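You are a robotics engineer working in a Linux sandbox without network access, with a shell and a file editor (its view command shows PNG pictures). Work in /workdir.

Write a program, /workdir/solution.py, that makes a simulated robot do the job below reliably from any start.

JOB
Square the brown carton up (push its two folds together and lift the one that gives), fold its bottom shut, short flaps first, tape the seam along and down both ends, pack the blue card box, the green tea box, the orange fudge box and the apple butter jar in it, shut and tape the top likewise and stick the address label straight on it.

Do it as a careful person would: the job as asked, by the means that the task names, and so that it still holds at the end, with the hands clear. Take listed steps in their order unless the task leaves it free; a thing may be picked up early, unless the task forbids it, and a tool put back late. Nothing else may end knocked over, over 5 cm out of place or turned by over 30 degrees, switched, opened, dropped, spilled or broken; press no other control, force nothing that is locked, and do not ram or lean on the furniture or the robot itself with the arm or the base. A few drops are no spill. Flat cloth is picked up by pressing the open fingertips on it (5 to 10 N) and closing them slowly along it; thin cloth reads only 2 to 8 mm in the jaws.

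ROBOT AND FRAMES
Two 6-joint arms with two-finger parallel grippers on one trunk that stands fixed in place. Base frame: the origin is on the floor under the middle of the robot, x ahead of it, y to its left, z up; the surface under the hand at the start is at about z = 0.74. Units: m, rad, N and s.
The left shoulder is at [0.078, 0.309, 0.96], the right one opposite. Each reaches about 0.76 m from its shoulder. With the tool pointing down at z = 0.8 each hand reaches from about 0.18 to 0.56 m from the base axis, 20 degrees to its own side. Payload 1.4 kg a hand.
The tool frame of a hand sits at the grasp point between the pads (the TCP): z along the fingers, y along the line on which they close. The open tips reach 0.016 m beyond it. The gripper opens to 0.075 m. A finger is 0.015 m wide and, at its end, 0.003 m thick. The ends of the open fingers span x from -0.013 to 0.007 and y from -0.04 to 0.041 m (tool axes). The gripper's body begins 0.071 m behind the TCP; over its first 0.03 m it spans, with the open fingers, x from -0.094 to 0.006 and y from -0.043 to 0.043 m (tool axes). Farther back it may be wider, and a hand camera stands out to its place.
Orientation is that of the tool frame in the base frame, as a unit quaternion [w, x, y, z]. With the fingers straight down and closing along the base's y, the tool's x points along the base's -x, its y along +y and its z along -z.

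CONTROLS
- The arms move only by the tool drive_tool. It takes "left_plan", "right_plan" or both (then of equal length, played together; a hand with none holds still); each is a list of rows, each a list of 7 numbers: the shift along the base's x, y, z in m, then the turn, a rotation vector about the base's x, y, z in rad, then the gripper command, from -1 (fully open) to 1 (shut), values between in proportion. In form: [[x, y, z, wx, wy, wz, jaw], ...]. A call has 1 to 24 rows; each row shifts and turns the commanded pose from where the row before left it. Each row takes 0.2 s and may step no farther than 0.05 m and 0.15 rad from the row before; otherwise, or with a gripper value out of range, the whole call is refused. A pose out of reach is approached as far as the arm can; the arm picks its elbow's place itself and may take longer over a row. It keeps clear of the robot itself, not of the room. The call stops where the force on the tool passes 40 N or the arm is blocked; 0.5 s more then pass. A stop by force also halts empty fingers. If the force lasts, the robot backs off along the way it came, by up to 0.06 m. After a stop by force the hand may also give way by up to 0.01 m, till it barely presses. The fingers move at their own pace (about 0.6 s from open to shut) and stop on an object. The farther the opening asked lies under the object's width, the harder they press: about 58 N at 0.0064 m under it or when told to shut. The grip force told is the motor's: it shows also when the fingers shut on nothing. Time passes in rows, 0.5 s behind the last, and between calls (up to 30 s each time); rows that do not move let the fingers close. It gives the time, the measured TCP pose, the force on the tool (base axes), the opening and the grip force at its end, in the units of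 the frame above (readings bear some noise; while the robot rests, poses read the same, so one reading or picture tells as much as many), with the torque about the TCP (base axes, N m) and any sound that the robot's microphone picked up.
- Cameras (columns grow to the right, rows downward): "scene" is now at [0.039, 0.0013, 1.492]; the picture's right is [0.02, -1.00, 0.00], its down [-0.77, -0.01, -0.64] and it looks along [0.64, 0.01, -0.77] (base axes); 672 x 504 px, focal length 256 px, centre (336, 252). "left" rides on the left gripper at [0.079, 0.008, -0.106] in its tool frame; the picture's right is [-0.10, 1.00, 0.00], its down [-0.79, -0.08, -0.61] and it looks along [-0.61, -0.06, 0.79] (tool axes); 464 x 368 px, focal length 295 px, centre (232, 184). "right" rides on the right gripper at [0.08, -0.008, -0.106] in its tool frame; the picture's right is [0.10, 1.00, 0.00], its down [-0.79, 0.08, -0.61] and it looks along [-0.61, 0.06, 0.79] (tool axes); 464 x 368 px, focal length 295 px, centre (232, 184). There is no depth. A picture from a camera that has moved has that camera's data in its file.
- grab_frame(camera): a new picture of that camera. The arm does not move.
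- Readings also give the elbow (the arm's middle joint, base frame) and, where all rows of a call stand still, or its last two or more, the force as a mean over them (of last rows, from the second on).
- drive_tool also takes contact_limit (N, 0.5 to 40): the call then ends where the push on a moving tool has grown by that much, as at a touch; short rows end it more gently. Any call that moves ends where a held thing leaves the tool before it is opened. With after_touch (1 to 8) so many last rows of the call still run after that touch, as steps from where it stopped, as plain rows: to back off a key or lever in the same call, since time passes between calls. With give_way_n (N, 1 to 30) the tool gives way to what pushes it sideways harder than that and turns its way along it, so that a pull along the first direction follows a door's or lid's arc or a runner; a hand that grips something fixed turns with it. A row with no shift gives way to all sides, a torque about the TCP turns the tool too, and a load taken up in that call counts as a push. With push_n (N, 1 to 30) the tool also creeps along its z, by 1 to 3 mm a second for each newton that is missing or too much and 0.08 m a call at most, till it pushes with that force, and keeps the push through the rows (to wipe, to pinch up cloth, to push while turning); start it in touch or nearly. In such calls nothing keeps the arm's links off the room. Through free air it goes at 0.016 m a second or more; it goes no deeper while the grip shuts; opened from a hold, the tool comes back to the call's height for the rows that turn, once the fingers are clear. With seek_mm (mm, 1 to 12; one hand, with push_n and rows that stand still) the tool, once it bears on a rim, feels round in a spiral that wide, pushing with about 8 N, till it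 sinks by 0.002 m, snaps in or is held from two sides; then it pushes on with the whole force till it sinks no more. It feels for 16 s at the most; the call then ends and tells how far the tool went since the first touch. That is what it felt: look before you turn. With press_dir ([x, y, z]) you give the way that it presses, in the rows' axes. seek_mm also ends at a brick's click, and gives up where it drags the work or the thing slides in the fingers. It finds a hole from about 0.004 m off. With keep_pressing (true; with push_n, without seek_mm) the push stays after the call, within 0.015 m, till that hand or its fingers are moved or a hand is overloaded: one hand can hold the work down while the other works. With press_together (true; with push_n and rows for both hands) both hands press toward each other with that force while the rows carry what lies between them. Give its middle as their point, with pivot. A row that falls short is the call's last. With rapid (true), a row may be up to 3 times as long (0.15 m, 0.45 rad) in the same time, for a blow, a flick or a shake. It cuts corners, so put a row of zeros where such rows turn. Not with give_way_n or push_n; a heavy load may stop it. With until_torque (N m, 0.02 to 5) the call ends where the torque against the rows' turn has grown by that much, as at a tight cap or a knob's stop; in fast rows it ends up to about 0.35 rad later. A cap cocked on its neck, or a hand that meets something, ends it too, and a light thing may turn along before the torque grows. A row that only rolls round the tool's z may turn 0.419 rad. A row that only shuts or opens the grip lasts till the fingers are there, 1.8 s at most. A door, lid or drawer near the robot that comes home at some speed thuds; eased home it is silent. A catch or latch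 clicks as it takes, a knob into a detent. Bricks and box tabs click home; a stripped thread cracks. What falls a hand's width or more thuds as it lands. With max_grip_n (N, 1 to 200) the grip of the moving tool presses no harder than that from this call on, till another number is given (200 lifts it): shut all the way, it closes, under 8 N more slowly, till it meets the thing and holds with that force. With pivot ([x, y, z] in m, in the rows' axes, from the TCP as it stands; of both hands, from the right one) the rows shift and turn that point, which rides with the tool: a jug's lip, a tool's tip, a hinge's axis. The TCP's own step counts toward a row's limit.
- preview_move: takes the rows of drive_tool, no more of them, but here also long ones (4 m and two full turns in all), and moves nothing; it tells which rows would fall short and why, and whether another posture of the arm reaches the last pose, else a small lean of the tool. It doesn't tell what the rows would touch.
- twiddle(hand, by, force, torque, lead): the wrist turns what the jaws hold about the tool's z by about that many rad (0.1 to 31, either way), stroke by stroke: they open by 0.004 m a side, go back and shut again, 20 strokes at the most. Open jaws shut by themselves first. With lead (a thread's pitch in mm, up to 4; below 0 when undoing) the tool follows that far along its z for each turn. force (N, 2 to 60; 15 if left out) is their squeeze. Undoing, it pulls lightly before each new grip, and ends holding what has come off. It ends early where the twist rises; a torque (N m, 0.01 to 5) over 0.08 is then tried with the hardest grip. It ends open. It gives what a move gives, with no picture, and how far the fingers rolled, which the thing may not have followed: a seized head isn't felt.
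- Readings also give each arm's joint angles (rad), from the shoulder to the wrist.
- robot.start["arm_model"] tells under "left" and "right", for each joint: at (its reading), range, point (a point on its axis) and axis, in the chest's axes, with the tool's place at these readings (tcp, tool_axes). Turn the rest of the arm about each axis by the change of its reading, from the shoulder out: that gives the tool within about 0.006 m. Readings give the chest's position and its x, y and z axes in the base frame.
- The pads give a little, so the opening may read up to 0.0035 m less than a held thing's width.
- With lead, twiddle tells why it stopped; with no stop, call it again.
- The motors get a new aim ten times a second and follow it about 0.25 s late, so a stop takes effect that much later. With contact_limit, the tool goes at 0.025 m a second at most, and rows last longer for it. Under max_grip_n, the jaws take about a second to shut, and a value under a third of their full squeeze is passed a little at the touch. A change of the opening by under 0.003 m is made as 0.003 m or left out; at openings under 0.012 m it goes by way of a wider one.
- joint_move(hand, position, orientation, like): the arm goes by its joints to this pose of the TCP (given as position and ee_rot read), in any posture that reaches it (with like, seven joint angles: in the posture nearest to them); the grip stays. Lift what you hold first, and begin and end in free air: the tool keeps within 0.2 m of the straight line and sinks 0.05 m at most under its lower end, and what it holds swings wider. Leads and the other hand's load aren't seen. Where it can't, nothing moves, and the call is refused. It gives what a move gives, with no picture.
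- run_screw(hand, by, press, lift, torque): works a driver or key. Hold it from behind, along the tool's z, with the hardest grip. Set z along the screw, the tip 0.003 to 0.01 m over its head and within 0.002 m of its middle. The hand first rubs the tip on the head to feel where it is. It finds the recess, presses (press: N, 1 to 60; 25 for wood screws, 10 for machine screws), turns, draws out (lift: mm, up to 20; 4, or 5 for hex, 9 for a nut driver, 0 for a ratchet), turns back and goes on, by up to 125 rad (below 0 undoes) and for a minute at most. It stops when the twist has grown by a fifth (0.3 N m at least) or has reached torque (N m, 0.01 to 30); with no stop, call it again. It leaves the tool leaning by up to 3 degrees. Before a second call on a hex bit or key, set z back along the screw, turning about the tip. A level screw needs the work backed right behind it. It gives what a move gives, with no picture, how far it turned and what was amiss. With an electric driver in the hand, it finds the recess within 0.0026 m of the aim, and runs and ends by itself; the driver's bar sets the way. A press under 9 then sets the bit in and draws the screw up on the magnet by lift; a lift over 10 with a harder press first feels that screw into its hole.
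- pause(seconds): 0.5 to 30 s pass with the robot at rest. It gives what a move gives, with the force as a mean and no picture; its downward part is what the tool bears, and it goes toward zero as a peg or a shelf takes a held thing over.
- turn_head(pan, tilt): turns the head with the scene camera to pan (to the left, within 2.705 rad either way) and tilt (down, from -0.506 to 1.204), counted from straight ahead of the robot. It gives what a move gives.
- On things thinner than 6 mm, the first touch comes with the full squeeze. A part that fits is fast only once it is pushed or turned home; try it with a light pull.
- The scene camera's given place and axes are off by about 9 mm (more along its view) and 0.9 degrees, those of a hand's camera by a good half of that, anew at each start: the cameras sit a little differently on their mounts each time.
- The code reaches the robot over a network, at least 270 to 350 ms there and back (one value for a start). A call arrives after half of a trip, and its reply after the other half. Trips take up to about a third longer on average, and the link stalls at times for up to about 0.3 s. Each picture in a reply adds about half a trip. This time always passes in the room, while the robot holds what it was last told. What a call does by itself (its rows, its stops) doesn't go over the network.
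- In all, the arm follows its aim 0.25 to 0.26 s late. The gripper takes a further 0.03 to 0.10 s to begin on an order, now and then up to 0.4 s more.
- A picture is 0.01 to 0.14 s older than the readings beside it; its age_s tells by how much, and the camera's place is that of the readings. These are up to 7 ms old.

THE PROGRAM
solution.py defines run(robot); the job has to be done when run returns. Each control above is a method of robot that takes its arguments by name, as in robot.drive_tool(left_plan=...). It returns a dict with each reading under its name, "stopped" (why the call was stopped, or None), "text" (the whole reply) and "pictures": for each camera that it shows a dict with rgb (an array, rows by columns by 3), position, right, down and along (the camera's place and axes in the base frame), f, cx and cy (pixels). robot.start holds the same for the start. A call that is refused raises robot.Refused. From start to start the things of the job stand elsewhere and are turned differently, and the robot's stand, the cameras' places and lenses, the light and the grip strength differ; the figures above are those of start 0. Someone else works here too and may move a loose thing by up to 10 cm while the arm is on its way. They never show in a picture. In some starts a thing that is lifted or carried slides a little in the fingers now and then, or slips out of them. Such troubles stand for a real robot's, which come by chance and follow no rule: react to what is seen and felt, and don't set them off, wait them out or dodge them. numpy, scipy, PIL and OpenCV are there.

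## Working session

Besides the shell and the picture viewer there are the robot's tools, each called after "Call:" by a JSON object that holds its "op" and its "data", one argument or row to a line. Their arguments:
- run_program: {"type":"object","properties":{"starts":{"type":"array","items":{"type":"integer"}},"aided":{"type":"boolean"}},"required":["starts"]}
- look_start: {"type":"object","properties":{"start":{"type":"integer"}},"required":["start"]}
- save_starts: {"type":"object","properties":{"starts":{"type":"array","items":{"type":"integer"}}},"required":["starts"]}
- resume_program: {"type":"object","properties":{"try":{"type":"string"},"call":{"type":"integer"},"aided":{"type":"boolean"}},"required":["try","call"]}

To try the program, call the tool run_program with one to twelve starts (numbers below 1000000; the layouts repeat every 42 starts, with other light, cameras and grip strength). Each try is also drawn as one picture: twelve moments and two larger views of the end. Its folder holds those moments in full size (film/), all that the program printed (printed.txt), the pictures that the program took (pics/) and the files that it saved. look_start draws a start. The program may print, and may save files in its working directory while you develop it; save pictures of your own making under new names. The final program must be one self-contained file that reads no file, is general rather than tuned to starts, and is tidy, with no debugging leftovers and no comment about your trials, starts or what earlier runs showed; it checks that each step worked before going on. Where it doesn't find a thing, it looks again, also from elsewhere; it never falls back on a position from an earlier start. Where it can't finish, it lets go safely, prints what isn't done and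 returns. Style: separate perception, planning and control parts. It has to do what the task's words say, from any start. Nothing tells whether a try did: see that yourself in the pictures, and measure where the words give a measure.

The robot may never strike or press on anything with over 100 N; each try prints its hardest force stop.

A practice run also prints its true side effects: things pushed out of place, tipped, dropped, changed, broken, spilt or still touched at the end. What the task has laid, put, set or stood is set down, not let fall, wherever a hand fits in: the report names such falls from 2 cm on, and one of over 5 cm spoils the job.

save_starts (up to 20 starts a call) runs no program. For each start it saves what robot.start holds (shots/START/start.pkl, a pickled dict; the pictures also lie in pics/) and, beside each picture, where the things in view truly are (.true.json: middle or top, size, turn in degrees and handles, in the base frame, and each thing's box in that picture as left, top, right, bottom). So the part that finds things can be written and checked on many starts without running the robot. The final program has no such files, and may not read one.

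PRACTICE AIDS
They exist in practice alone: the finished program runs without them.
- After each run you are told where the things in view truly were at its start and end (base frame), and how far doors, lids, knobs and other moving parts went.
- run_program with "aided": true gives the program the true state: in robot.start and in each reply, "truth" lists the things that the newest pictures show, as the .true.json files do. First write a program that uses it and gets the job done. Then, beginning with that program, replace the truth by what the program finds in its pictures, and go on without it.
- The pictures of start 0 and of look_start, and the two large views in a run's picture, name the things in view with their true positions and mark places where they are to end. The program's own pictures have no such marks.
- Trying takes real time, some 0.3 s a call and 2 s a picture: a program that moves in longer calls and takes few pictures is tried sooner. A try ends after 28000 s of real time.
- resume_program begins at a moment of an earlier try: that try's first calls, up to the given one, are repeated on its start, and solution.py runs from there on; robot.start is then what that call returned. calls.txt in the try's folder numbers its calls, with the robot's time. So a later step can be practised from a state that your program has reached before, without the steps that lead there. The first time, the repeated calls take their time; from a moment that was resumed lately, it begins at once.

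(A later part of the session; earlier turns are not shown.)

```bash
cd /workdir && cat src/50_planning.py src/65_places.py
```

```text
# ======================================================================================
# Planning: paths, reach and clearance
# ======================================================================================

@dataclass
class Path:
    """Course of one spot of a hand, with the tool's axes, the opening and the push at each key.

    Arrays with one more leading axis hold variants of the same course.
    """
    arm: Arm
    points: np.ndarray
    turns: np.ndarray
    gaps: np.ndarray = 0.0
    pushes: np.ndarray = (0, 0, 0)
    spot: np.ndarray = tuple(TIP)
    held: np.ndarray = None             # points, in the tool frame, of what the hand holds

    def __post_init__(self):
        self.spot = np.asarray(self.spot, float)
        shape = np.broadcast_shapes((1,), np.shape(self.points)[:-1], np.shape(self.turns)[:-2],
                                    np.shape(self.gaps), np.shape(self.pushes)[:-1])
        for name, tail in (('points', (3,)), ('turns', (3, 3)), ('gaps', ()), ('pushes', (3,))):
            setattr(self, name, np.broadcast_to(np.asarray(getattr(self, name), float), shape + tail))

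    def __len__(self):
        return len(self.points)

    def __getitem__(self, keys):
        return replace(self, points=self.points[keys], turns=self.turns[keys],
                       gaps=self.gaps[keys], pushes=self.pushes[keys])

    def __add__(self, later):
        """This course and then a later one, both told by the later one's spot."""
        first = replace(self, points=self.tcp() + self.turns @ later.spot)
        return replace(later, **{name: np.concatenate([getattr(first, name), getattr(later, name)])
                                 for name in ('points', 'turns', 'gaps', 'pushes')})

    def tcp(self):
        return self.points - self.turns @ self.spot

    def shifted(self, shift, **changes):
        return replace(self, points=self.points + shift, **changes)

    def within(self, frame):
        """The course, told in a frame or in one frame for each key, in the base frame."""
        return replace(self, points=frame.place(self.points), turns=frame.axes @ self.turns,
                       pushes=turned(frame.axes, self.pushes))

    def joints(self):
        return self.arm.solve(self.tcp(), self.turns)

    def aims(self):
        """Joint angles to command so that the soft joints give the pushes, and their margin."""
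        joints, margin = self.joints()
        if self.pushes.any():
            joints = joints + turned(self.arm.jacobian(joints, self.spot), self.pushes) / Arm.STIFFNESS
            margin = np.minimum(margin, np.minimum(joints - Arm.LOW, Arm.HIGH - joints).min(-1))
        return joints, margin

    def steps(self, step):
        """How many rows each leg between two keys needs."""
        return np.ceil(np.max([length(np.diff(self.points, axis=0)) / step,
                               length(turn_between(self.turns[:-1], self.turns[1:])) / min(0.13, 8 * step),
                               length(np.diff(self.pushes, axis=0)) / 2.5,
                               np.ones(len(self) - 1)], 0) - 1e-6).astype(int)

    def divided(self, counts):
        """The course after its first key, with each leg cut into so many equal parts."""
        leg = np.repeat(np.arange(len(counts)), counts)
        part = np.concatenate([np.arange(1, n + 1) / n for n in counts])[:, None]
        swing = turn_between(self.turns[leg], self.turns[leg + 1]) * part

        def between(values):
            return values[leg] + (values[leg + 1] - values[leg]) * part
        return replace(self, points=between(self.points), turns=turn_of(swing) @ self.turns[leg],
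                       gaps=between(self.gaps[:, None])[:, 0], pushes=between(self.pushes))

    def swept(self):
        """Balls (x, y, z, radius) that the arm fills along the course."""
        centres, radii = self.arm.balls(self.joints()[0], self.gaps.max(), self.held)
        return np.c_[centres.reshape(-1, 3), np.tile(radii, len(self))]


@dataclass
class Room:
    """What an arm has to keep clear of. Finger ends and held things may meet the touched boxes."""
    boxes: list
    touched: list
    balls: list = ()                    # of the other arm: a radius and a tree of centres for each size

    MARGIN = 0.03

    def holding(self, *boxes):
        return replace(self, boxes=[*self.boxes, *boxes])

    def touching(self, *boxes):
        return replace(self, touched=[*self.touched, *boxes])

    def beside(self, *paths):
        """The room with the other arm on the given paths."""
        balls = np.vstack([np.empty((0, 4))] + [path.swept() for path in paths])
        sizes = np.ceil(balls[:, 3] / 0.0045) * 0.0045
        return replace(self, balls=[(balls[sizes == size, 3].max(), cKDTree(balls[sizes == size, :3]))
                                    for size in np.unique(sizes)])

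    def space(self, points):
        """How far points stay from what may not be touched."""
        return np.min([box.distance(points) for box in (PLATFORM, *self.boxes)], 0)

    def clearance(self, arm, joints, gap=0.0, held=None):
        centres, radii = arm.balls(joints, gap, held)
        shy = np.ones(len(radii), bool)
        shy[:FINGER_BALLS] = shy[len(HAND):-len(Arm.RADII)] = False
        least = np.full(centres.shape[:-2], 1.0)
        for boxes, some in (([PLATFORM, TRUNK, *self.boxes], slice(None)), (self.touched, shy)):
            for box in boxes:
                least = np.minimum(least, (box.distance(centres[..., some, :]) - radii[some]).min(-1))
        for radius, tree in self.balls:
            apart = tree.query(centres, distance_upper_bound=radius + 0.09)[0]
            least = np.minimum(least, (apart - radii).min(-1) - radius - 0.008)
        return least

    def route(self, arm, start, goal, gap, held):
        """Postures, ending with the goal, between which the arm can go straight in joint space."""
        if self.touched:
            return replace(self.holding(*self.touched), touched=[]).route(arm, start, goal, gap, held)
        weights = V(0.4, 0.4, 0.3, 0.22, 0.18, 0.12)
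        ends = np.array([start, goal])
        at_ends = self.clearance(arm, ends, gap, held) - 0.002

        def apart(first, second):
            return length((first - second) * weights)

        def free(first, second):
            first, second = np.broadcast_arrays(np.atleast_2d(first), np.atleast_2d(second))
            parts = np.linspace(0, 1, int(apart(first, second).max() / 0.02) + 3)[:, None]
            postures = first[:, None] + (second - first)[:, None] * parts
            wanted = np.minimum(self.MARGIN, (at_ends + 0.15 * apart(postures[..., None, :], ends)).min(-1))
            return (self.clearance(arm, postures, gap, held) >= wanted).all(-1)

        if free(start, goal)[0]:
            return [goal]
        random = np.random.default_rng(0)
        for spread in (0.25, 0.45, 0.7, 0.7):
            vias = start + (goal - start) * random.uniform(-0.2, 1.2, (160, 1)).clip(0, 1)
            vias = vias + spread * (random.normal(size=(160, 6)) - V(0, 0.6, 0.3, 0, 0, 0))
            vias = vias.clip(Arm.LOW + (0.1, 0.5, 0.5, 0.1, 0.4, 0.1), Arm.HIGH - (0.1, 0.1, 0.3, 0.1, 0.4, 0.1))
            vias = vias[(arm.solve(*arm.chain(vias)[:2])[1] > 0.05)
                        & (self.clearance(arm, vias, gap, held) > self.MARGIN)][:60]
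            if not len(vias):
                continue
            first, last = vias[free(start, vias)], vias[free(goal, vias)]
            ways = apart(start, first)[:, None] + apart(first[:, None], last) + apart(last, goal)
            i, j = np.unravel_index(np.argsort(ways, None)[:60], ways.shape)
            for k in np.flatnonzero(free(first[i], last[j]))[:1] if len(i) else ():
                return [first[i[k]], last[j[k]], goal]
        raise Setback(f'the {arm.name} arm finds no free way')


@dataclass
class Plan:
    """The paths of a step, what they cost, and the points through which its things are moved."""
    paths: list = field(default_factory=list)
    cost: float = 0.0
    moved: list = field(default_factory=list)

    def __iter__(self):
        return iter(self.paths)

    def __add__(self, other):
        return Plan(self.paths + other.paths, self.cost + other.cost, self.moved + other.moved)

    def swept(self):
        """Balls (x, y, z, radius) that arms and things fill in this step."""
        return np.vstack([path.swept() for path in self.paths]
                         + [np.c_[points.reshape(-1, 3), np.zeros(points.size // 3)] for points in self.moved])


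def choices(*values):
    """Every combination of the values given, as columns that broadcast against a path's keys."""
    return np.array(list(itertools.product(*values)), float).T[..., None]


def tightness(clearance):
    return np.where(clearance > 0, 6 * np.maximum(1 - clearance / Room.MARGIN, 0) ** 2, np.inf)


def choose(costs, *phases):
    """The variant that is best in reach, clearance and its own cost over phases of room and path."""
    arm = phases[0][1].arm
    margin = np.min([path.aims()[1].min(-1) for _, path in phases], 0)
    costs = np.ravel(costs) + 4 * np.maximum(1 - margin / 0.25, 0) ** 2
    order = [i for i in np.argsort(costs) if margin[i] > 0.02]
    choice, lowest = None, np.inf
    for some in (order[i:i + 12] for i in range(0, len(order), 12)):
        if costs[some[0]] >= lowest - 0.1:
            break
        clear = np.min([room.clearance(arm, path[some].joints()[0], path.gaps.max(), path.held).min(-1)
                        for room, path in phases], 0)
        total = costs[some] + tightness(clear)
        if total.min() < lowest:
            choice, lowest = some[total.argmin()], total.min()
    if choice is None:
        raise Setback(f'the {arm.name} hand has no {"room" if order else "reach"} for the move')
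    return Plan([path[choice] for _, path in phases], lowest)


def sweep(room, points):
    """The plan of moving a thing through the given points."""
    cost = float(tightness(room.space(points).min()))
    if cost == np.inf:
        raise Setback('there is no room to move the thing')
    return Plan([], cost, [points])


def cheapest(options, planner, compare=10):
    """The best option and its plan among the first few, by their own costs, that can be planned."""
    plans, trouble = [], Setback('there is no place for the move')
    for cost, option in sorted(options, key=lambda pair: pair[0]):
        try:
            plans.append((option, planner(option) + Plan(cost=cost)))
        except Setback as setback:
            trouble = setback
        if len(plans) == compare:
            break
    if not plans:
        raise trouble
    return min(plans, key=lambda pair: pair[1].cost)


def by_either_hand(planner):
    return cheapest([(0, arm) for arm in ARMS], planner)[1]


# ======================================================================================
# Planning: where each step is done
# ======================================================================================

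SHUT = dict(near=90.0, right=90.0, far=90.0, left=90.0)
SPRUNG = dict(SHUT, near=53.0, far=53.0)


def around(thing, xs, ys, yaws, scales=(0.05, 0.05, 15)):
    """Other places for a thing, each with a cost that grows with its distance."""
    return [(np.sum((V(x - thing.x, y - thing.y, yaw - thing.yaw) / scales) ** 2),
             replace(thing, x=x, y=y, yaw=yaw)) for x in xs for y in ys for yaw in yaws]


def resting(table, points, least):
    if table.inset(points).min() < least:
        raise Setback('the place is too near the table\'s edge')


def plan_sealing(carton, table, room):
    """Closing and taping the upper end of the standing carton."""
    resting(table, carton.panels()[:4].reshape(-1, 3), -0.005)
    plan = plan_steadying(carton, carton, room)
    short = plan_short_flaps(carton, room, plan.paths[2][-1:])
    return plan + short + plan_long_flaps(carton, room, short.paths[2]) + plan_taping(carton, GUN_GRASP, room)


@dataclass
class Places:
    """The carton as it is to lie or stand for each stage, and the space that the work needs."""
    flat: Carton
    upturned: Carton
    lying: Carton
    upright: Carton
    needed: np.ndarray

    def in_the_way(self, thing, margin=0.02):
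        return min((box.distance(self.needed[:, :3]) - self.needed[:, 3]).min() for box in thing.boxes()) < margin


def choose_places(scene):
    """Places for all stages, as if the goods and the gun were out of the way."""
    table, start = scene.table, scene.carton
    loose = [start, scene.gun, *scene.goods.values()]
    room = scene.room(*loose)
    xs, ys = np.arange(0.345, 0.53, 0.015), np.arange(-0.25, -0.02, 0.02)

    def squaring(flat):
        resting(table, flat.frame.at(V(-0.146, -0.111), V(0, -0.29), 0), 0.012)
        plan = sweep(room, flat.points()) + plan_squaring(flat, room)
        plan += by_either_hand(lambda arm: plan_raising(arm, replace(flat, shear=90), upturned, room))
        return plan if flat is start else plan + plan_drag(start, flat, room)

    def turning(tube):
        resting(table, tube.frame.at(-0.131, V(-0.112, 0.112), 0), 0.008)
        return (plan_tumble(replace(upturned, **SHUT), tube, room)
                + by_either_hand(lambda arm: plan_raising(arm, tube, upright, room)))

    def at_bottom(carton):
        later = plan_tumble(replace(carton, **SHUT), Carton(0.48, -0.12, 5), Room([], []))
        return plan_sealing(carton, table, room) + Plan(cost=later.cost)

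    def at_top(carton):
        later = (plan_stowing(GOODS[1], carton, room)
                 + plan_labelling(scene.feeder, replace(carton, **SHUT), scene.room(scene.feeder, *loose)))
        return plan_sealing(carton, table, room) + Plan(cost=later.cost)

    work = Carton(0.43, -0.13, 30, standing=True, shear=90)
    upturned, bottom = cheapest(around(work, xs, ys, (22, 28, 34, 40), (0.08, 0.08, 20)), at_bottom, 25)
    upright, top = cheapest(around(replace(work, tail_shut=True), xs, ys, (22, 28, 34, 40), (0.08, 0.08, 20)), at_top, 25)
    lying, turn = cheapest(around(Carton(0.46, -0.13, 10, shear=90, tail_shut=True), xs, ys, (-10, 0, 10, 20),
                                  (0.08, 0.08, 30)), turning, 15)
    options = around(replace(start, x=0.45, y=-0.14, yaw=0), xs, ys, range(-15, 16, 5), (0.1, 0.1, 25))
    flat, square = cheapest([(-1.5, start)] + options, squaring, 25)
    needed = (square + bottom + turn + top).swept()
    return Places(flat, upturned, lying, upright, needed[needed[:, 2] - needed[:, 3] < TABLE_Z + 0.09])


def plan_gun_parking(scene, places):
    """The nearest place for the gun where it is out of the way and can be taken up for taping."""
    gun, room = scene.gun, scene.room(scene.gun)
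    later = scene.room(scene.gun, scene.carton).holding(*places.upturned.boxes())

    def parking(target):
        resting(scene.table, target.frame.place(np.array([NIL, Gun.ROLL, Gun.CENTRE])), 0.04)
        if places.in_the_way(target):
            raise Setback('there is no place for the tape gun')
        plan = plan_gun_lift(target, later)
        return Plan(cost=plan.cost) + (Plan() if target is gun else plan_gun_slide(gun, target, room))
    options = around(gun, np.arange(0.4, 0.7, 0.025), np.arange(-0.66, -0.4, 0.025), range(10, 71, 10), (0.15, 0.15, 60))
    return cheapest([(-2, gun)] + options, parking)


def plan_clearing(good, scene, places):
    """The nearest place for a good that is out of the way, and the move there."""
    room = scene.room(good)

    def clearing(target):
        resting(scene.table, target.points(), 0.01)
        if places.in_the_way(target, 0.03) or room.space(target.points()).min() < 0.035:
            raise Setback(f'there is no place for the {good.name}')
        return by_either_hand(lambda arm: plan_move(arm, good, target, room))
    yaws = good.yaw + V(-90, -45, 0, 45, 90)
    return cheapest(around(good, np.arange(0.25, 0.62, 0.025), np.arange(-0.02, 0.46, 0.025), yaws,
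                           (0.2, 0.2, 120)), clearing, 6)


def plan_passing(good, scene):
    """A place from which the right hand can pack a good, and the move there."""
    room = scene.room(good)

    def passing(target):
        resting(scene.table, target.points(), 0.005)
        if room.space(target.points()).min() < 0.025:
            raise Setback(f'there is no place for the {good.name}')
        onward = Plan(cost=plan_packing(target, scene.carton, scene.room(good, scene.carton)).cost)
        return by_either_hand(lambda arm: plan_move(arm, good, target, room)) + onward
    yaws = good.yaw + np.arange(-90, 91, 30)
    return cheapest(around(replace(good, x=0.32, y=0.09), np.arange(0.24, 0.5, 0.025), np.arange(-0.04, 0.2, 0.025),
                           yaws, (0.08, 0.06, 150)), passing, 12)
```

```bash
cd /workdir && cat src/70_control.py src/75_eye.py e_job.py src/hook.py build.py t_stow.py
```

```text
# ======================================================================================
# Control
# ======================================================================================

class Driver:
    """Moves the arms along paths. A push is made by aiming beyond the place with the soft joints."""

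    def __init__(self, robot):
        self.robot = robot
        self.reading = dict(robot.start)
        self.heard = set()
        self.aim, self.key, self.bias, self.give = {}, {}, {}, {}
        self.load = dict.fromkeys(ARMS)         # weight and its centre in the tool frame
        for arm in ARMS:
            self.restart(arm, self.gap(arm))

    def joints(self, arm):
        return np.array(self.reading[f'{arm.name}_joint angles'])[[0, 1, 3, 4, 5, 6]]

    def pose(self, arm):
        return Frame(*arm.chain(self.joints(arm))[:2])

    def read_pose(self, arm):
        """The pose as the robot reckons it, in which its rows count."""
        w, x, y, z = self.reading[f'{arm.name}_ee_rot']
        return Frame(V(*self.reading[f'{arm.name}_position']), Rotation.from_quat([x, y, z, w]).as_matrix())

    def gap(self, arm):
        return self.reading[f'{arm.name}_finger_gap']

    def where(self, arm, spot=TIP):
        return self.pose(arm).place(spot)

    def here(self, arm):
        """The hand's measured pose as a path of one key."""
        key, pose = self.key[arm], self.pose(arm)
        return replace(key, points=pose.place(key.spot), turns=pose.axes, pushes=NIL)

    def error(self, arm):
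        """From where the hand's spot is to where it should be."""
        key = self.key[arm]
        return key.points[0] - self.where(arm, key.spot)

    def restart(self, arm, gap, held=None):
        pose = self.pose(arm)
        self.aim[arm] = self.read_pose(arm)
        self.key[arm] = Path(arm, pose.place(TIP), pose.axes, gap, held=held)
        self.bias[arm] = self.give[arm] = NIL

    def call(self, name, **arguments):
        try:
            reply = getattr(self.robot, name)(**arguments)
        except self.robot.Refused as refusal:
            raise Setback(f'{name} was refused: {refusal}') from None
        self.reading.update(reply)
        self.heard.update((reply.get('heard') or '').split(', '))
        return reply

    def pause(self, seconds):
        self.call('pause', seconds=seconds)

    def command(self, paths, **options):
        """Send the keys of the paths, which are close together, as rows."""
        courses = {}
        for path in paths:
            arm = path.arm
            joints = replace(path, pushes=path.pushes + self.bias[arm]).aims()[0]
            if self.load[arm]:
                weight, centre = self.load[arm]
                joints = joints + weight * arm.jacobian(path.joints()[0], centre)[..., 2] / Arm.STIFFNESS
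            tcp, turns = arm.ideal(joints.clip(Arm.LOW + (0.02, 0.02, 0.4, 0.02, 0.1, 0.02), Arm.HIGH - 0.02))[:2]
            courses[arm] = (Path(arm, self.aim[arm].origin, self.aim[arm].axes, path.gaps[0], spot=NIL)
                            + Path(arm, tcp, turns, path.gaps, spot=NIL))
        counts = np.max([course.steps(0.048) for course in courses.values()], 0)
        courses = {arm: course[:1] + course.divided(counts) for arm, course in courses.items()}
        for first in range(0, counts.sum(), 24):
            plans = {}
            for arm, course in courses.items():
                part = course[first:first + 25]
                plans[f'{arm.name}_plan'] = np.c_[np.diff(part.points, axis=0),
                                                  turn_between(part.turns[:-1], part.turns[1:]),
                                                  np.clip(1 - 2 * part.gaps[1:] / OPEN, -1, 1)].tolist()
            reply = self.call('drive_tool', **plans, **options)
            for arm, course in courses.items():
                last = min(first + 24, len(course) - 1)
                self.aim[arm] = Frame(course.points[last], course.turns[last])
            if reply['stopped'] or 'out of reach' in reply['text']:
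                for arm in ARMS if reply['stopped'] else courses:
                    self.restart(arm, self.key[arm].gaps[0], self.key[arm].held)
                raise Setback(reply['stopped'] or 'an arm fell short')
        for path in paths:
            self.key[path.arm] = path[-1:].shifted(-self.give[path.arm])

    def follow(self, *paths, step=0.02, every=200, steer=(), press=(), guard=None, until=None):
        """Go along the paths together, looking at the readings after every so many rows.

        Arms in steer are brought back to their paths. Arms in press are steered across their push
        and go along it as far as it takes to keep it up. A lag over guard is a setback, and the
        sound named in until ends the move.
        """
        courses = [self.key[path.arm] + path for path in paths]
        if any(course[1:].joints()[1].min() < -0.02 for course in courses):
            raise Setback('the move is out of reach')
        counts = np.max([course.steps(step) for course in courses], 0)
        courses = [course.divided(counts) for course in courses]
        for first in range(0, counts.sum(), every):
            self.command([course[first:first + every].shifted(self.give[course.arm]) for course in courses])
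            for path in paths:
                if guard and length(self.error(path.arm)) > guard:
                    raise Setback(f'the {path.arm.name} hand met something')
                if path.arm in steer or path.arm in press:
                    self.correct(path.arm, path.arm in press)
            if until in self.heard:
                break

    def correct(self, arm, pressing=False):
        key, error = self.key[arm], self.error(arm)
        directions = np.eye(3)
        self.give[arm] = NIL
        if pressing and length(key.pushes[0]) > 1:
            normal, *across = np.linalg.svd(key.pushes)[2]
            directions = np.array(across)
            self.bias[arm] = self.bias[arm] - normal * (self.bias[arm] @ normal)
            self.give[arm] = -normal * np.clip(error @ normal, -0.025, 0.025)
        jacobian = arm.jacobian(self.joints(arm), key.spot) @ directions.T
        softness = jacobian.T @ (jacobian / Arm.STIFFNESS[:, None])
        bias = self.bias[arm] + 0.6 * np.linalg.solve(softness, directions @ error) @ directions
        self.bias[arm] = bias * min(1, (4 if pressing else 7) / max(length(bias), 1e-9))

    def felt(self, arm):
        """How far off its path a pressing hand has met the surface; it goes on from there."""
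        give, self.give[arm] = self.give[arm], NIL
        self.key[arm] = self.key[arm].shifted(give)
        return give

    def settle(self, *arms, within=0.0015, tries=5):
        """Work off what friction leaves between free hands and their places."""
        for _ in range(tries):
            off = [arm for arm in arms if length(self.error(arm)) > within]
            if not off:
                break
            for arm in off:
                self.correct(arm)
            self.command([self.key[arm] for arm in off])

    def relax(self, *arms):
        """Stop pushing and stay where the hands are."""
        for arm in arms:
            self.bias[arm] = self.give[arm] = NIL
            self.key[arm] = replace(self.here(arm), pushes=self.key[arm].pushes)
        self.follow(*[self.here(arm) for arm in arms])

    def grip(self, arm, gap, force=200):
        """Move the fingers alone and tell the opening that they come to."""
        self.key[arm] = replace(self.key[arm], gaps=gap)
        jaw = float(np.clip(1 - 2 * gap / OPEN, -1, 1))
        self.call('drive_tool', **{f'{arm.name}_plan': [[0] * 6 + [jaw]]}, max_grip_n=force)
        return self.gap(arm)

    def back_off(self, arm, distance=0.05):
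        """Draw the hand back and up, or as much of that as it can reach."""
        here = replace(self.here(arm), held=None)
        back = -here.turns[0][:, 2]
        ways = [here.shifted(distance * way / length(way)) for way in (back + UP, UP, back + 0.3 * UP, back)]
        self.follow(max(ways, key=lambda way: min(way.joints()[1][0], 0.1)), step=0.015)

    def travel(self, path, room):
        """Go through free air to the first key of a path."""
        arm, goal = path.arm, replace(path[:1], pushes=NIL)
        room = room.beside(self.here(other(arm)))
        gap = max(goal.gaps[0], self.gap(arm)) if goal.held is None else self.gap(arm)
        postures = [self.joints(arm), *room.route(arm, self.joints(arm), goal.joints()[0][0], gap, goal.held)]
        stride = 0.11 if goal.held is None else 0.07
        joints = np.concatenate([[*np.linspace(a, b, int(np.abs(b - a).max() / stride) + 2)[1:], b]
                                 for a, b in zip(postures, postures[1:])])
        tcp, turns = arm.chain(joints)[:2]
        self.bias[arm] = self.give[arm] = NIL
        self.command([replace(goal, points=tcp + turns @ goal.spot, turns=turns)])
        pose, aim = self.read_pose(arm), self.aim[arm]
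        off, skew = pose.origin - aim.origin, turn_between(aim.axes, pose.axes)
        if goal.held is None and length(off) < 0.04:
            share = 0.9 if length(off) > 0.008 or length(skew) > 0.06 else 0.3
            self.aim[arm] = Frame(aim.origin + share * off, turn_of(share * skew) @ aim.axes)


class Eye:
    """Takes the pictures and keeps the scene up to date."""

    HEAD = ((0, 1.05), (-0.4, 0.95), (0.4, 0.95))

    def __init__(self, driver):
        self.driver = driver
        self.calibration = Calibration()
        self.scene = self.head = self.latest = None

    def picture(self, camera):
        return self.driver.call('grab_frame', camera=camera)['pictures'][camera]

    def view(self, head=HEAD[0]):
        """A new view by the scene camera, in which the robot counts as not seen."""
        if head != self.head:
            self.driver.call('turn_head', pan=head[0], tilt=head[1])
            self.head = head
        picture = self.picture('scene')
        self.mount = Camera.of(picture)
        view = self.latest = View(self.calibration.camera(self.mount), picture['rgb'])
        view.hidden |= view.mask([PLATFORM.corners()], 2)
        for arm in ARMS:
            view.hide(*arm.balls(self.driver.joints(arm), self.driver.gap(arm)))
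        return view

    def hand_view(self, arm):
        picture = self.picture(arm.name)
        camera, read, true = Camera.of(picture), self.driver.read_pose(arm), self.driver.pose(arm)
        view = View(replace(camera, origin=true.place(read.local(camera.origin)),
                            axes=true.axes @ read.axes.T @ camera.axes), picture['rgb'])
        centres, radii = arm.balls(self.driver.joints(arm), self.driver.gap(arm))
        view.hide(centres[:len(HAND) - 5], radii[:len(HAND) - 5] - 0.004)
        return view

    def find(self, name, finder, view):
        """What the finder finds in the given view or, failing that, in new ones."""
        for head in (None, *self.HEAD):
            if thing := finder(self.view(head) if head else view):
                return thing
        raise Setback(f'the {name} is not to be seen')

    def calibrate(self):
        """Show each fingertip to the scene camera in the postures that tell most."""
        driver, calibration, empty = self.driver, self.calibration, self.view()
        table = self.find('table', find_table, empty)
        leaflet = self.find('leaflet', lambda view: find_leaflet(view, table), empty)
        room = Room([table.frame.box((0, -0.7, 0), (0.7, 0.7, 0.075)), *leaflet.boxes()], [])
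        empty.hidden |= ~empty.mask(table.hulls())
        for arm in ARMS:
            postures, seen = showing_postures(arm, empty, room.beside(driver.here(other(arm)))), 0
            while seen < 8 and len(postures):
                joints = postures[np.linalg.det(calibration.doubt(self.mount, arm, postures)).argmax()]
                postures = postures[length(postures - joints) > 0.4]
                driver.travel(posture(arm, joints), room)
                view, sighting = self.view(), (self.mount, arm, driver.joints(arm))
                reach = int(3.5 * np.sqrt(calibration.doubt(*sighting).diagonal().max())) + 2
                if (pixel := find_fingertip(view, empty, driver.pose(arm), reach)) is not None:
                    calibration.add(pixel, *sighting)
                    seen += 1
            driver.travel(posture(arm, Arm.PARKED), room)

    def survey(self):
        view = self.view()
        table = self.find('table', find_table, view)
        leaflet = self.find('leaflet', lambda view: find_leaflet(view, table), view)
        scene = self.scene = Scene(table, leaflet, brown_print(view, leaflet))
        scene.feeder = self.thing(Feeder(0, 0, 0), view)
        scene.gun = self.thing(Gun(0, 0, 0), view)
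        scene.goods = {good.name: self.thing(good, view) for good in GOODS}
        self.carton([Carton(0.45, -0.15, 0)], view=view)
        return scene

    def thing(self, thing, view=None):
        """Where a good, the feeder or the gun is now."""
        def finder(view):
            covered = view.mask(self.scene.leaflet.hulls())
            return find_thing(view, thing, lambda place: self.scene.table.inset(place) > 0
                              and not covered[view.pixels(place)])
        return self.find(thing.name, finder, view or self.view())

    def carton(self, shapes, view=None, **free):
        self.scene.carton = self.find('carton', lambda view: find_carton(view, self.scene, shapes, free),
                                      view or self.view())
        return self.scene.carton

    def confirm(self, thing, arm=None):
        """Make sure, with the hands at it, that a thing has not been moved; by a hand's camera if one is named."""
        if has_moved(self.hand_view(arm), self.scene, thing, 0.018) if arm else has_moved(self.view(), self.scene, thing):
            raise Setback(f'the {thing.name} has been moved')

    def gun_grasp(self, before):
        """The right tool's frame in that of the gun that it holds."""
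        gun = find_held_gun(self.view(), before, HeldGun(self.driver.pose(RIGHT), GUN_GRASP))
        if not gun:
            raise Setback('the tape gun is not to be seen in the hand')
        return gun.grasp


class DevEye(Eye):
    def thing(s,thing,view=None):
        try: seen=Eye.thing(s,thing,view)
        except Setback: seen=None
        t=true_thing(ROBOT.truth,thing)
        if t and (seen is None or seen.apart(t)>.006 or abs(wrapped(seen.yaw-t.yaw,180))>4 and not getattr(t,'round',0)): print(' ~',thing.name[:5],diff(seen,t))
        if seen is None and not(ORACLE and t): raise Setback('not seen')
        return t if ORACLE and t else seen
    def carton(s,shapes,view=None,**free):
        try: seen=Eye.carton(s,shapes,view,**free)
        except Setback: seen=None
        t,e=true_carton(ROBOT.truth,replace(shapes[0],shear=seen.shear) if seen and free else shapes[0])
        if t: print(' C',brief(t),'res%.0f'%(e*1000) if e>.004 else '','~',diff(seen,t),'s%.0f'%seen.shear if seen and free else '')
        if seen is None and not(ORACLE and t): raise Setback('not seen')
        if ORACLE and t:
            like=seen if seen and seen.standing==t.standing else shapes[0]
            s.scene.carton=replace(like,x=t.x,y=t.y,yaw=t.yaw,standing=t.standing,shear=t.shear if free else like.shear)
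        return s.scene.carton
    def confirm(s,thing,arm=None):
        try: Eye.confirm(s,thing,arm); moved=False
        except Setback: moved=True
        t,e=true_carton(ROBOT.truth,thing) if isinstance(thing,Carton) else (true_thing(ROBOT.truth,thing),0)
        if moved or t and t.apart(thing)>.006: print(' c',ROBOT.n,thing.name[:6],'MOVED' if moved else '',diff(t,thing),'res%.0f'%(e*1000) if e>.004 else '')
        if (moved if not(ORACLE and t) else t.apart(thing)>.014): raise Setback('moved')
    def gun_grasp(s,before):
        g=Eye.gun_grasp(s,before); print(' grasp',(g.origin-GUN_GRASP.origin)[0]*1000//1,np.degrees(turn_between(GUN_GRASP.axes,g.axes)[1])//1); return g
def peek(d,tag,arms):
    ROBOT.grab_frame(camera='scene'); S=ROBOT.job.scene; t,e=true_carton(ROBOT.truth,S.carton); W=S.carton.frame.axes
    o=' '.join(a.name[0]+str(np.int32(np.round(W.T@d.error(a)*1000))).replace(' ',',').replace(',,',',').replace(',,',',').replace('[,','[') for a in arms)
    print('  ',ROBOT.n,tag,o,(brief(t) if e<.012 else TILT) if t else '','res%.0f'%(e*1000) if t and .012>e>.004 else '',*extra(d),*(d.heard-{''})); 
def extra(d):
    T=ROBOT.truth; S=ROBOT.job.scene; rim=S.carton.rim
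    if d.load[RIGHT] and 'red tape gun' in T and d.key[RIGHT].spot[0]>.1:
        t=T['red tape gun']; G=d.pose(RIGHT).axes@GUN_GRASP.axes.T; v=V(*t['centre'])-t['handles'][0]; a=G@V(.0935,.017,0); G=turn_of(np.cross(a,v)/length(a)/length(v))@G
        c=true_carton(T,S.carton)[0]; rim=c.rim if c else rim; p=rim.local(V(*t['centre'])+G@V(.1405,-.0495,0))
        yield 'roller %d,%d,%d'%tuple(p*1000)+' off %d,%d,%d'%tuple(1000*rim.axes.T@(rim.place(p)-d.where(RIGHT,d.key[RIGHT].spot)))
    if ROBOT.note.startswith('pack'):
        t=T.get(ROBOT.note[9:])
        if t: yield 'good %d,%d,%d'%tuple(1000*S.carton.frame.local(V(*t['centre'])))+' y%d t%d'%(wrapped(t['yaw']-S.carton.yaw-90,180),t['tilt'])
    if ROBOT.note.startswith('stick') and 'address label' in T:
        t=T['address label']; yield 'label %d,%d,%d'%tuple(1000*rim.local(V(*t['centre'])))+' y%d t%d'%(wrapped(t['yaw']-S.carton.yaw,180),t['tilt'])
def on(names): return any(ROBOT.note.startswith(k) for k in names.split(',') if k)
_follow,_command=Driver.follow,Driver.command
def follow(s,*paths,**k):
    import sys
    line=sys._getframe(1); s.inside=True
    try: _follow(s,*paths,**k)
    finally:
        s.inside=False
        if on(PEEK) and line.f_code.co_name!='relax': peek(s,([n for n,v in line.f_locals.items() if v is paths[0]]+['.'])[0],[p.arm for p in paths])
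def command(s,paths,**k):
    _command(s,paths,**k)
    if on(FINE) and getattr(s,'inside',0): peek(s,'-',[p.arm for p in paths])
Driver.follow,Driver.command=follow,command
class DevJob(Job):
    def attempt(s,name,step):
        if s.skip and name!=s.skip: return True
        s.skip=None; ROBOT.note=name; s.eye.latest=None; s.driver.reading.pop('pictures',0); s.driver.reading.pop('truth',0); s.driver.reading.pop('arm_model',0)
        ROBOT.checks[name]=(ROBOT.n,dumps((s,[a.errors for a in ARMS])))
        if name==STOP: raise KeyboardInterrupt
        print('#',name,ROBOT.n,'%.0fs'%ROBOT.last['time']); s.TRIES=TRIES
        return Job.attempt(s,name,step)
    def recover(s):
        if TRIES>1: Job.recover(s)
def run(robot):
    global ROBOT
    ROBOT=Dev(robot)
    if CHECK:
        job,errors=loads(base64.b64decode(CHECK[2])); job.skip=CHECK[0]
        for k,v in vars(DevJob(ROBOT)).items(): job.__dict__.setdefault(k,v)
        for k,v in vars(DevEye(job.driver)).items(): job.eye.__dict__.setdefault(k,v)
        job.driver.heard=set(); exec(FIX)
        for a,e in zip(ARMS,errors): a.errors=e
    else:
        job=DevJob(ROBOT); job.skip=None; job.eye=DevEye(job.driver)
    ROBOT.job=job
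    try: job.run()
    except KeyboardInterrupt: pass
    except Exception: print(traceback.format_exc()[-900:])
    ROBOT.save()
import pickle,base64,zlib,time,io,traceback
np.set_printoptions(precision=1,suppress=True,linewidth=200)
CHECK=None; STOP=None; ORACLE=True; TRIES=1; TILT=''; PEEK=''; FINE=''; FIX=''
class Dev:
    def __init__(s,robot):
        s.robot=robot; s.start=robot.start; s.Refused=robot.Refused; s.n=CHECK[1] if CHECK else 0; s.log=[]; s.calls=[]; s.last=dict(robot.start); s.truth={}; s.note=''; s.checks={}; s.job=None
    def __getattr__(s,name):
        def f(**k):
            r=getattr(s.robot,name)(**k); s.n+=1; s.last.update(r)
            if 'out of reach' in r.get('text',''): print(r['text'][:330])
            if r.get('truth'): s.truth={t['name']:t for t in r['truth']}
            s.calls.append((s.n,name,{a:b for a,b in r.items() if a not in('pictures','truth','text')},s.note))
            if name=='grab_frame':
                d={a:b for a,b in s.last.items() if a not in('pictures','arm_model','text')}; p=dict(r['pictures'][k['camera']])
                p['rgb']=cv2.imencode('.png',p['rgb'])[1]; d.update(pic=p,camera=k['camera'],n=s.n,note=s.note)
                if s.job: d['state']=dumps(dict(scene=s.job.eye.scene,unknowns=s.job.eye.calibration.unknowns,errors=[a.errors for a in ARMS],key=s.job.driver.key))
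                s.log.append(d)
            return r
        return f
    def save(s):
        pickle.dump(s.log,open('log.pkl','wb')); pickle.dump(s.calls,open('calls.pkl','wb')); pickle.dump(s.checks,open('checks.pkl','wb'))
def dumps(obj):
    class P(pickle.Pickler):
        def persistent_id(s,o):
            if isinstance(o,Arm): return o.name.upper()
            if isinstance(o,Dev): return 'ROBOT'
            if isinstance(o,type) and globals().get(o.__name__) is o and o.__module__==Arm.__module__: return o.__name__
    f=io.BytesIO(); P(f).dump(obj); return zlib.compress(f.getvalue())
def loads(blob):
    class U(pickle.Unpickler):
        def persistent_load(s,k): return globals()[k]
    return U(io.BytesIO(zlib.decompress(blob))).load()
def true_carton(T,like):
    sides=['back','right','front','left'] if like.tail_shut else ['front','right','back','left']; lead,tail=('top','bottom') if like.tail_shut else ('bottom','top')
    now=lambda k:T.get('brown carton '+k,{}).get('now'); ch={}
    if now('left wall') is not None: sh=now('left wall')
    elif now('back wall') is not None: sh=180-now('back wall')
    elif now('right wall') is not None: sh=now('right wall')
    else: sh=like.shear if not like.tail_shut else 90
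    ch['shear']=180-sh if like.tail_shut else sh
    for k,s in zip(('near','right','far','left'),sides):
        if now(f'{s} {lead} flap') is not None: ch[k]=now(f'{s} {lead} flap')
    best=None
    for standing in(False,True):
        c=replace(like,standing=standing,**ch); o=replace(c,x=0,y=0,yaw=0); P=o.panels(); A=[];B=[]
        for i,s in enumerate(sides):
            hinge=P[4+i,:2].mean(0); wall=P[i]; ax=wall[3]-wall[0]; ax=ax/length(ax); top=wall[2:].mean(0)
            for k,p in((f'{s} {lead} flap',hinge),(f'{s} {tail} flap',top-ax*(.101-.004*(i%2))),(f'{s} wall',top-ax*.0505)):
                t=T.get('brown carton '+k)
                if t: A.append(p); B.append(t['pivot'] if 'flap' in k else t['centre'])
        w=P[sides.index('front')]; ax=(w[3]-w[0])/length(w[3]-w[0]); mid=w[2:].mean(0)-ax*.0505; u=(w[1]-w[0])/length(w[1]-w[0]); I=T.get('brown carton inside')
        if 'brown carton' in T: A.append(mid); B.append(T['brown carton']['centre'])
        if len(A)<4 and I:
            p=mid+.0817*np.cross(ax,u)+.045*ax*(-1 if like.tail_shut else 1); yaw=like.yaw+wrapped(I['yaw']+90-like.yaw,180)
            for k in(-.1,.1): A.append(p+V(0,k,0)); B.append(I['top']+Rz(yaw)@V(0,k,0))
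        elif len(A)==1:
            yaw=like.yaw+wrapped(T['brown carton']['yaw']+90-like.yaw,180); A=[mid+V(0,k,0) for k in(-.1,.1)]; B=[B[0]+Rz(yaw)@V(0,k,0) for k in(-.1,.1)]
        if len(A)<2: return None,9
        A,B=np.array(A),np.array(B); r=least_squares(lambda q:(Frame.level(*q,0).place(A)-B).ravel(),[like.x,like.y,like.yaw],x_scale=[1,1,300]); e=np.abs(r.fun).max()
        if best is None or e<best[1]: best=replace(c,x=r.x[0],y=r.x[1],yaw=r.x[2]),e
        if standing and len(A)>3:
            R=Rotation.align_vectors(B-B.mean(0),A-A.mean(0))[0].as_matrix(); foot=B.mean(0)+R@(V(-.083,0,TABLE_Z)-A.mean(0)); global TILT
            TILT='ypr %d,%d,%d'%tuple(Rotation.from_matrix(R).as_euler('ZYX',degrees=True))+' foot %d,%d,%d'%tuple((foot-TABLE_Z*UP)*1000)
    return best
def true_thing(T,like):
    if isinstance(like,Good) and like.name in T: t=T[like.name]; return replace(like,x=t['centre'][0],y=t['centre'][1],yaw=0 if like.round else t['yaw'])
    if isinstance(like,Gun) and 'red tape gun' in T: t=T['red tape gun']; c=V(*t['centre'])+Rz(t['yaw'])@V(.1405,-.0495,0); return Gun(c[0],c[1],t['yaw'])
    if isinstance(like,Feeder) and 'address label' in T: t=T['address label']; c=V(*t['centre'])+Rz(t['yaw']+90)@V(.026,0,0); return Feeder(c[0],c[1],t['yaw']+90)
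def brief(c): return '%.0f %.0f %.0f'%(c.x*1000,c.y*1000,c.yaw)+(' %s s%.0f [%.0f %.0f %.0f %.0f]'%('up' if c.standing else 'ly',c.shear,c.near,c.right,c.far,c.left) if isinstance(c,Carton) else '')
def diff(a,b): return 'none' if a is None else '%.0f,%.0f,%.0f'%((a.x-b.x)*1000,(a.y-b.y)*1000,wrapped(a.yaw-b.yaw,180))
"""build.py [dev_file [RUN STEP] [NAME=value ..]] : solution.py = src parts (+ dev hook, + checkpoint of an earlier run)"""
import sys,glob,base64,pickle
code=''.join(open(f).read() for f in sorted(glob.glob('/workdir/src/[0-9]*.py')))
open('/workdir/core.py','w').write(code+'\n\n'+open('/workdir/src/hook.py').read())
sets=[a for a in sys.argv[1:] if '=' in a]; args=[a for a in sys.argv[1:] if '=' not in a]
if args:
    code+='\n\n'+open('/workdir/src/hook.py').read()+open(args[0]).read()+'\n'+'\n'.join(sets)+'\n'
    if len(args)>1:
        d=sorted(glob.glob('/workdir/runs/%s*'%args[1]))[-1]; C=pickle.load(open(d+'/checks.pkl','rb'))
        name,=[k for k in C if k.startswith(args[2])]
        n,blob=C[name]; code+='\nCHECK=(%r,%d,%r)\n'%(name,n,base64.b64encode(blob).decode()); print('resume',d.split('/')[-1],'call',n,len(blob))
open('/workdir/solution.py','w').write(code); compile(code,'s','exec')
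from core import *
np.set_printoptions(precision=0,suppress=True,linewidth=200)
room=Room([],Table(.15,-.2,0).boxes())
for c in (Carton(.44,-.15,28,True,90,tail_shut=True),Carton(.48,-.1,40,True,90,tail_shut=True),Carton(.44,-.22,22,True,90,tail_shut=True)):
  for g in GOODS:
    p=plan_stowing(g,c,room); print(g.name[:6],'%.1f'%p.cost)
    for path in p:
        path=path[:1]+path.divided([3]*(len(path)-1)); q=path.joints()[0]; gap=max(path.gaps.max(),g.size[1]); ce,r=RIGHT.balls(q,gap)
        d=np.array([b.distance(ce)-r for b in c.boxes()]); print('   ',' '.join('%d(%d,%d)'%(1000*d[:,k].min(),*np.unravel_index(d[:,k].argmin(),d[:,k].shape)) for k in range(len(q))))
    print('    tcp',1000*c.frame.local(p.paths[0].tcp()[-1]))
print(len(HAND))
```

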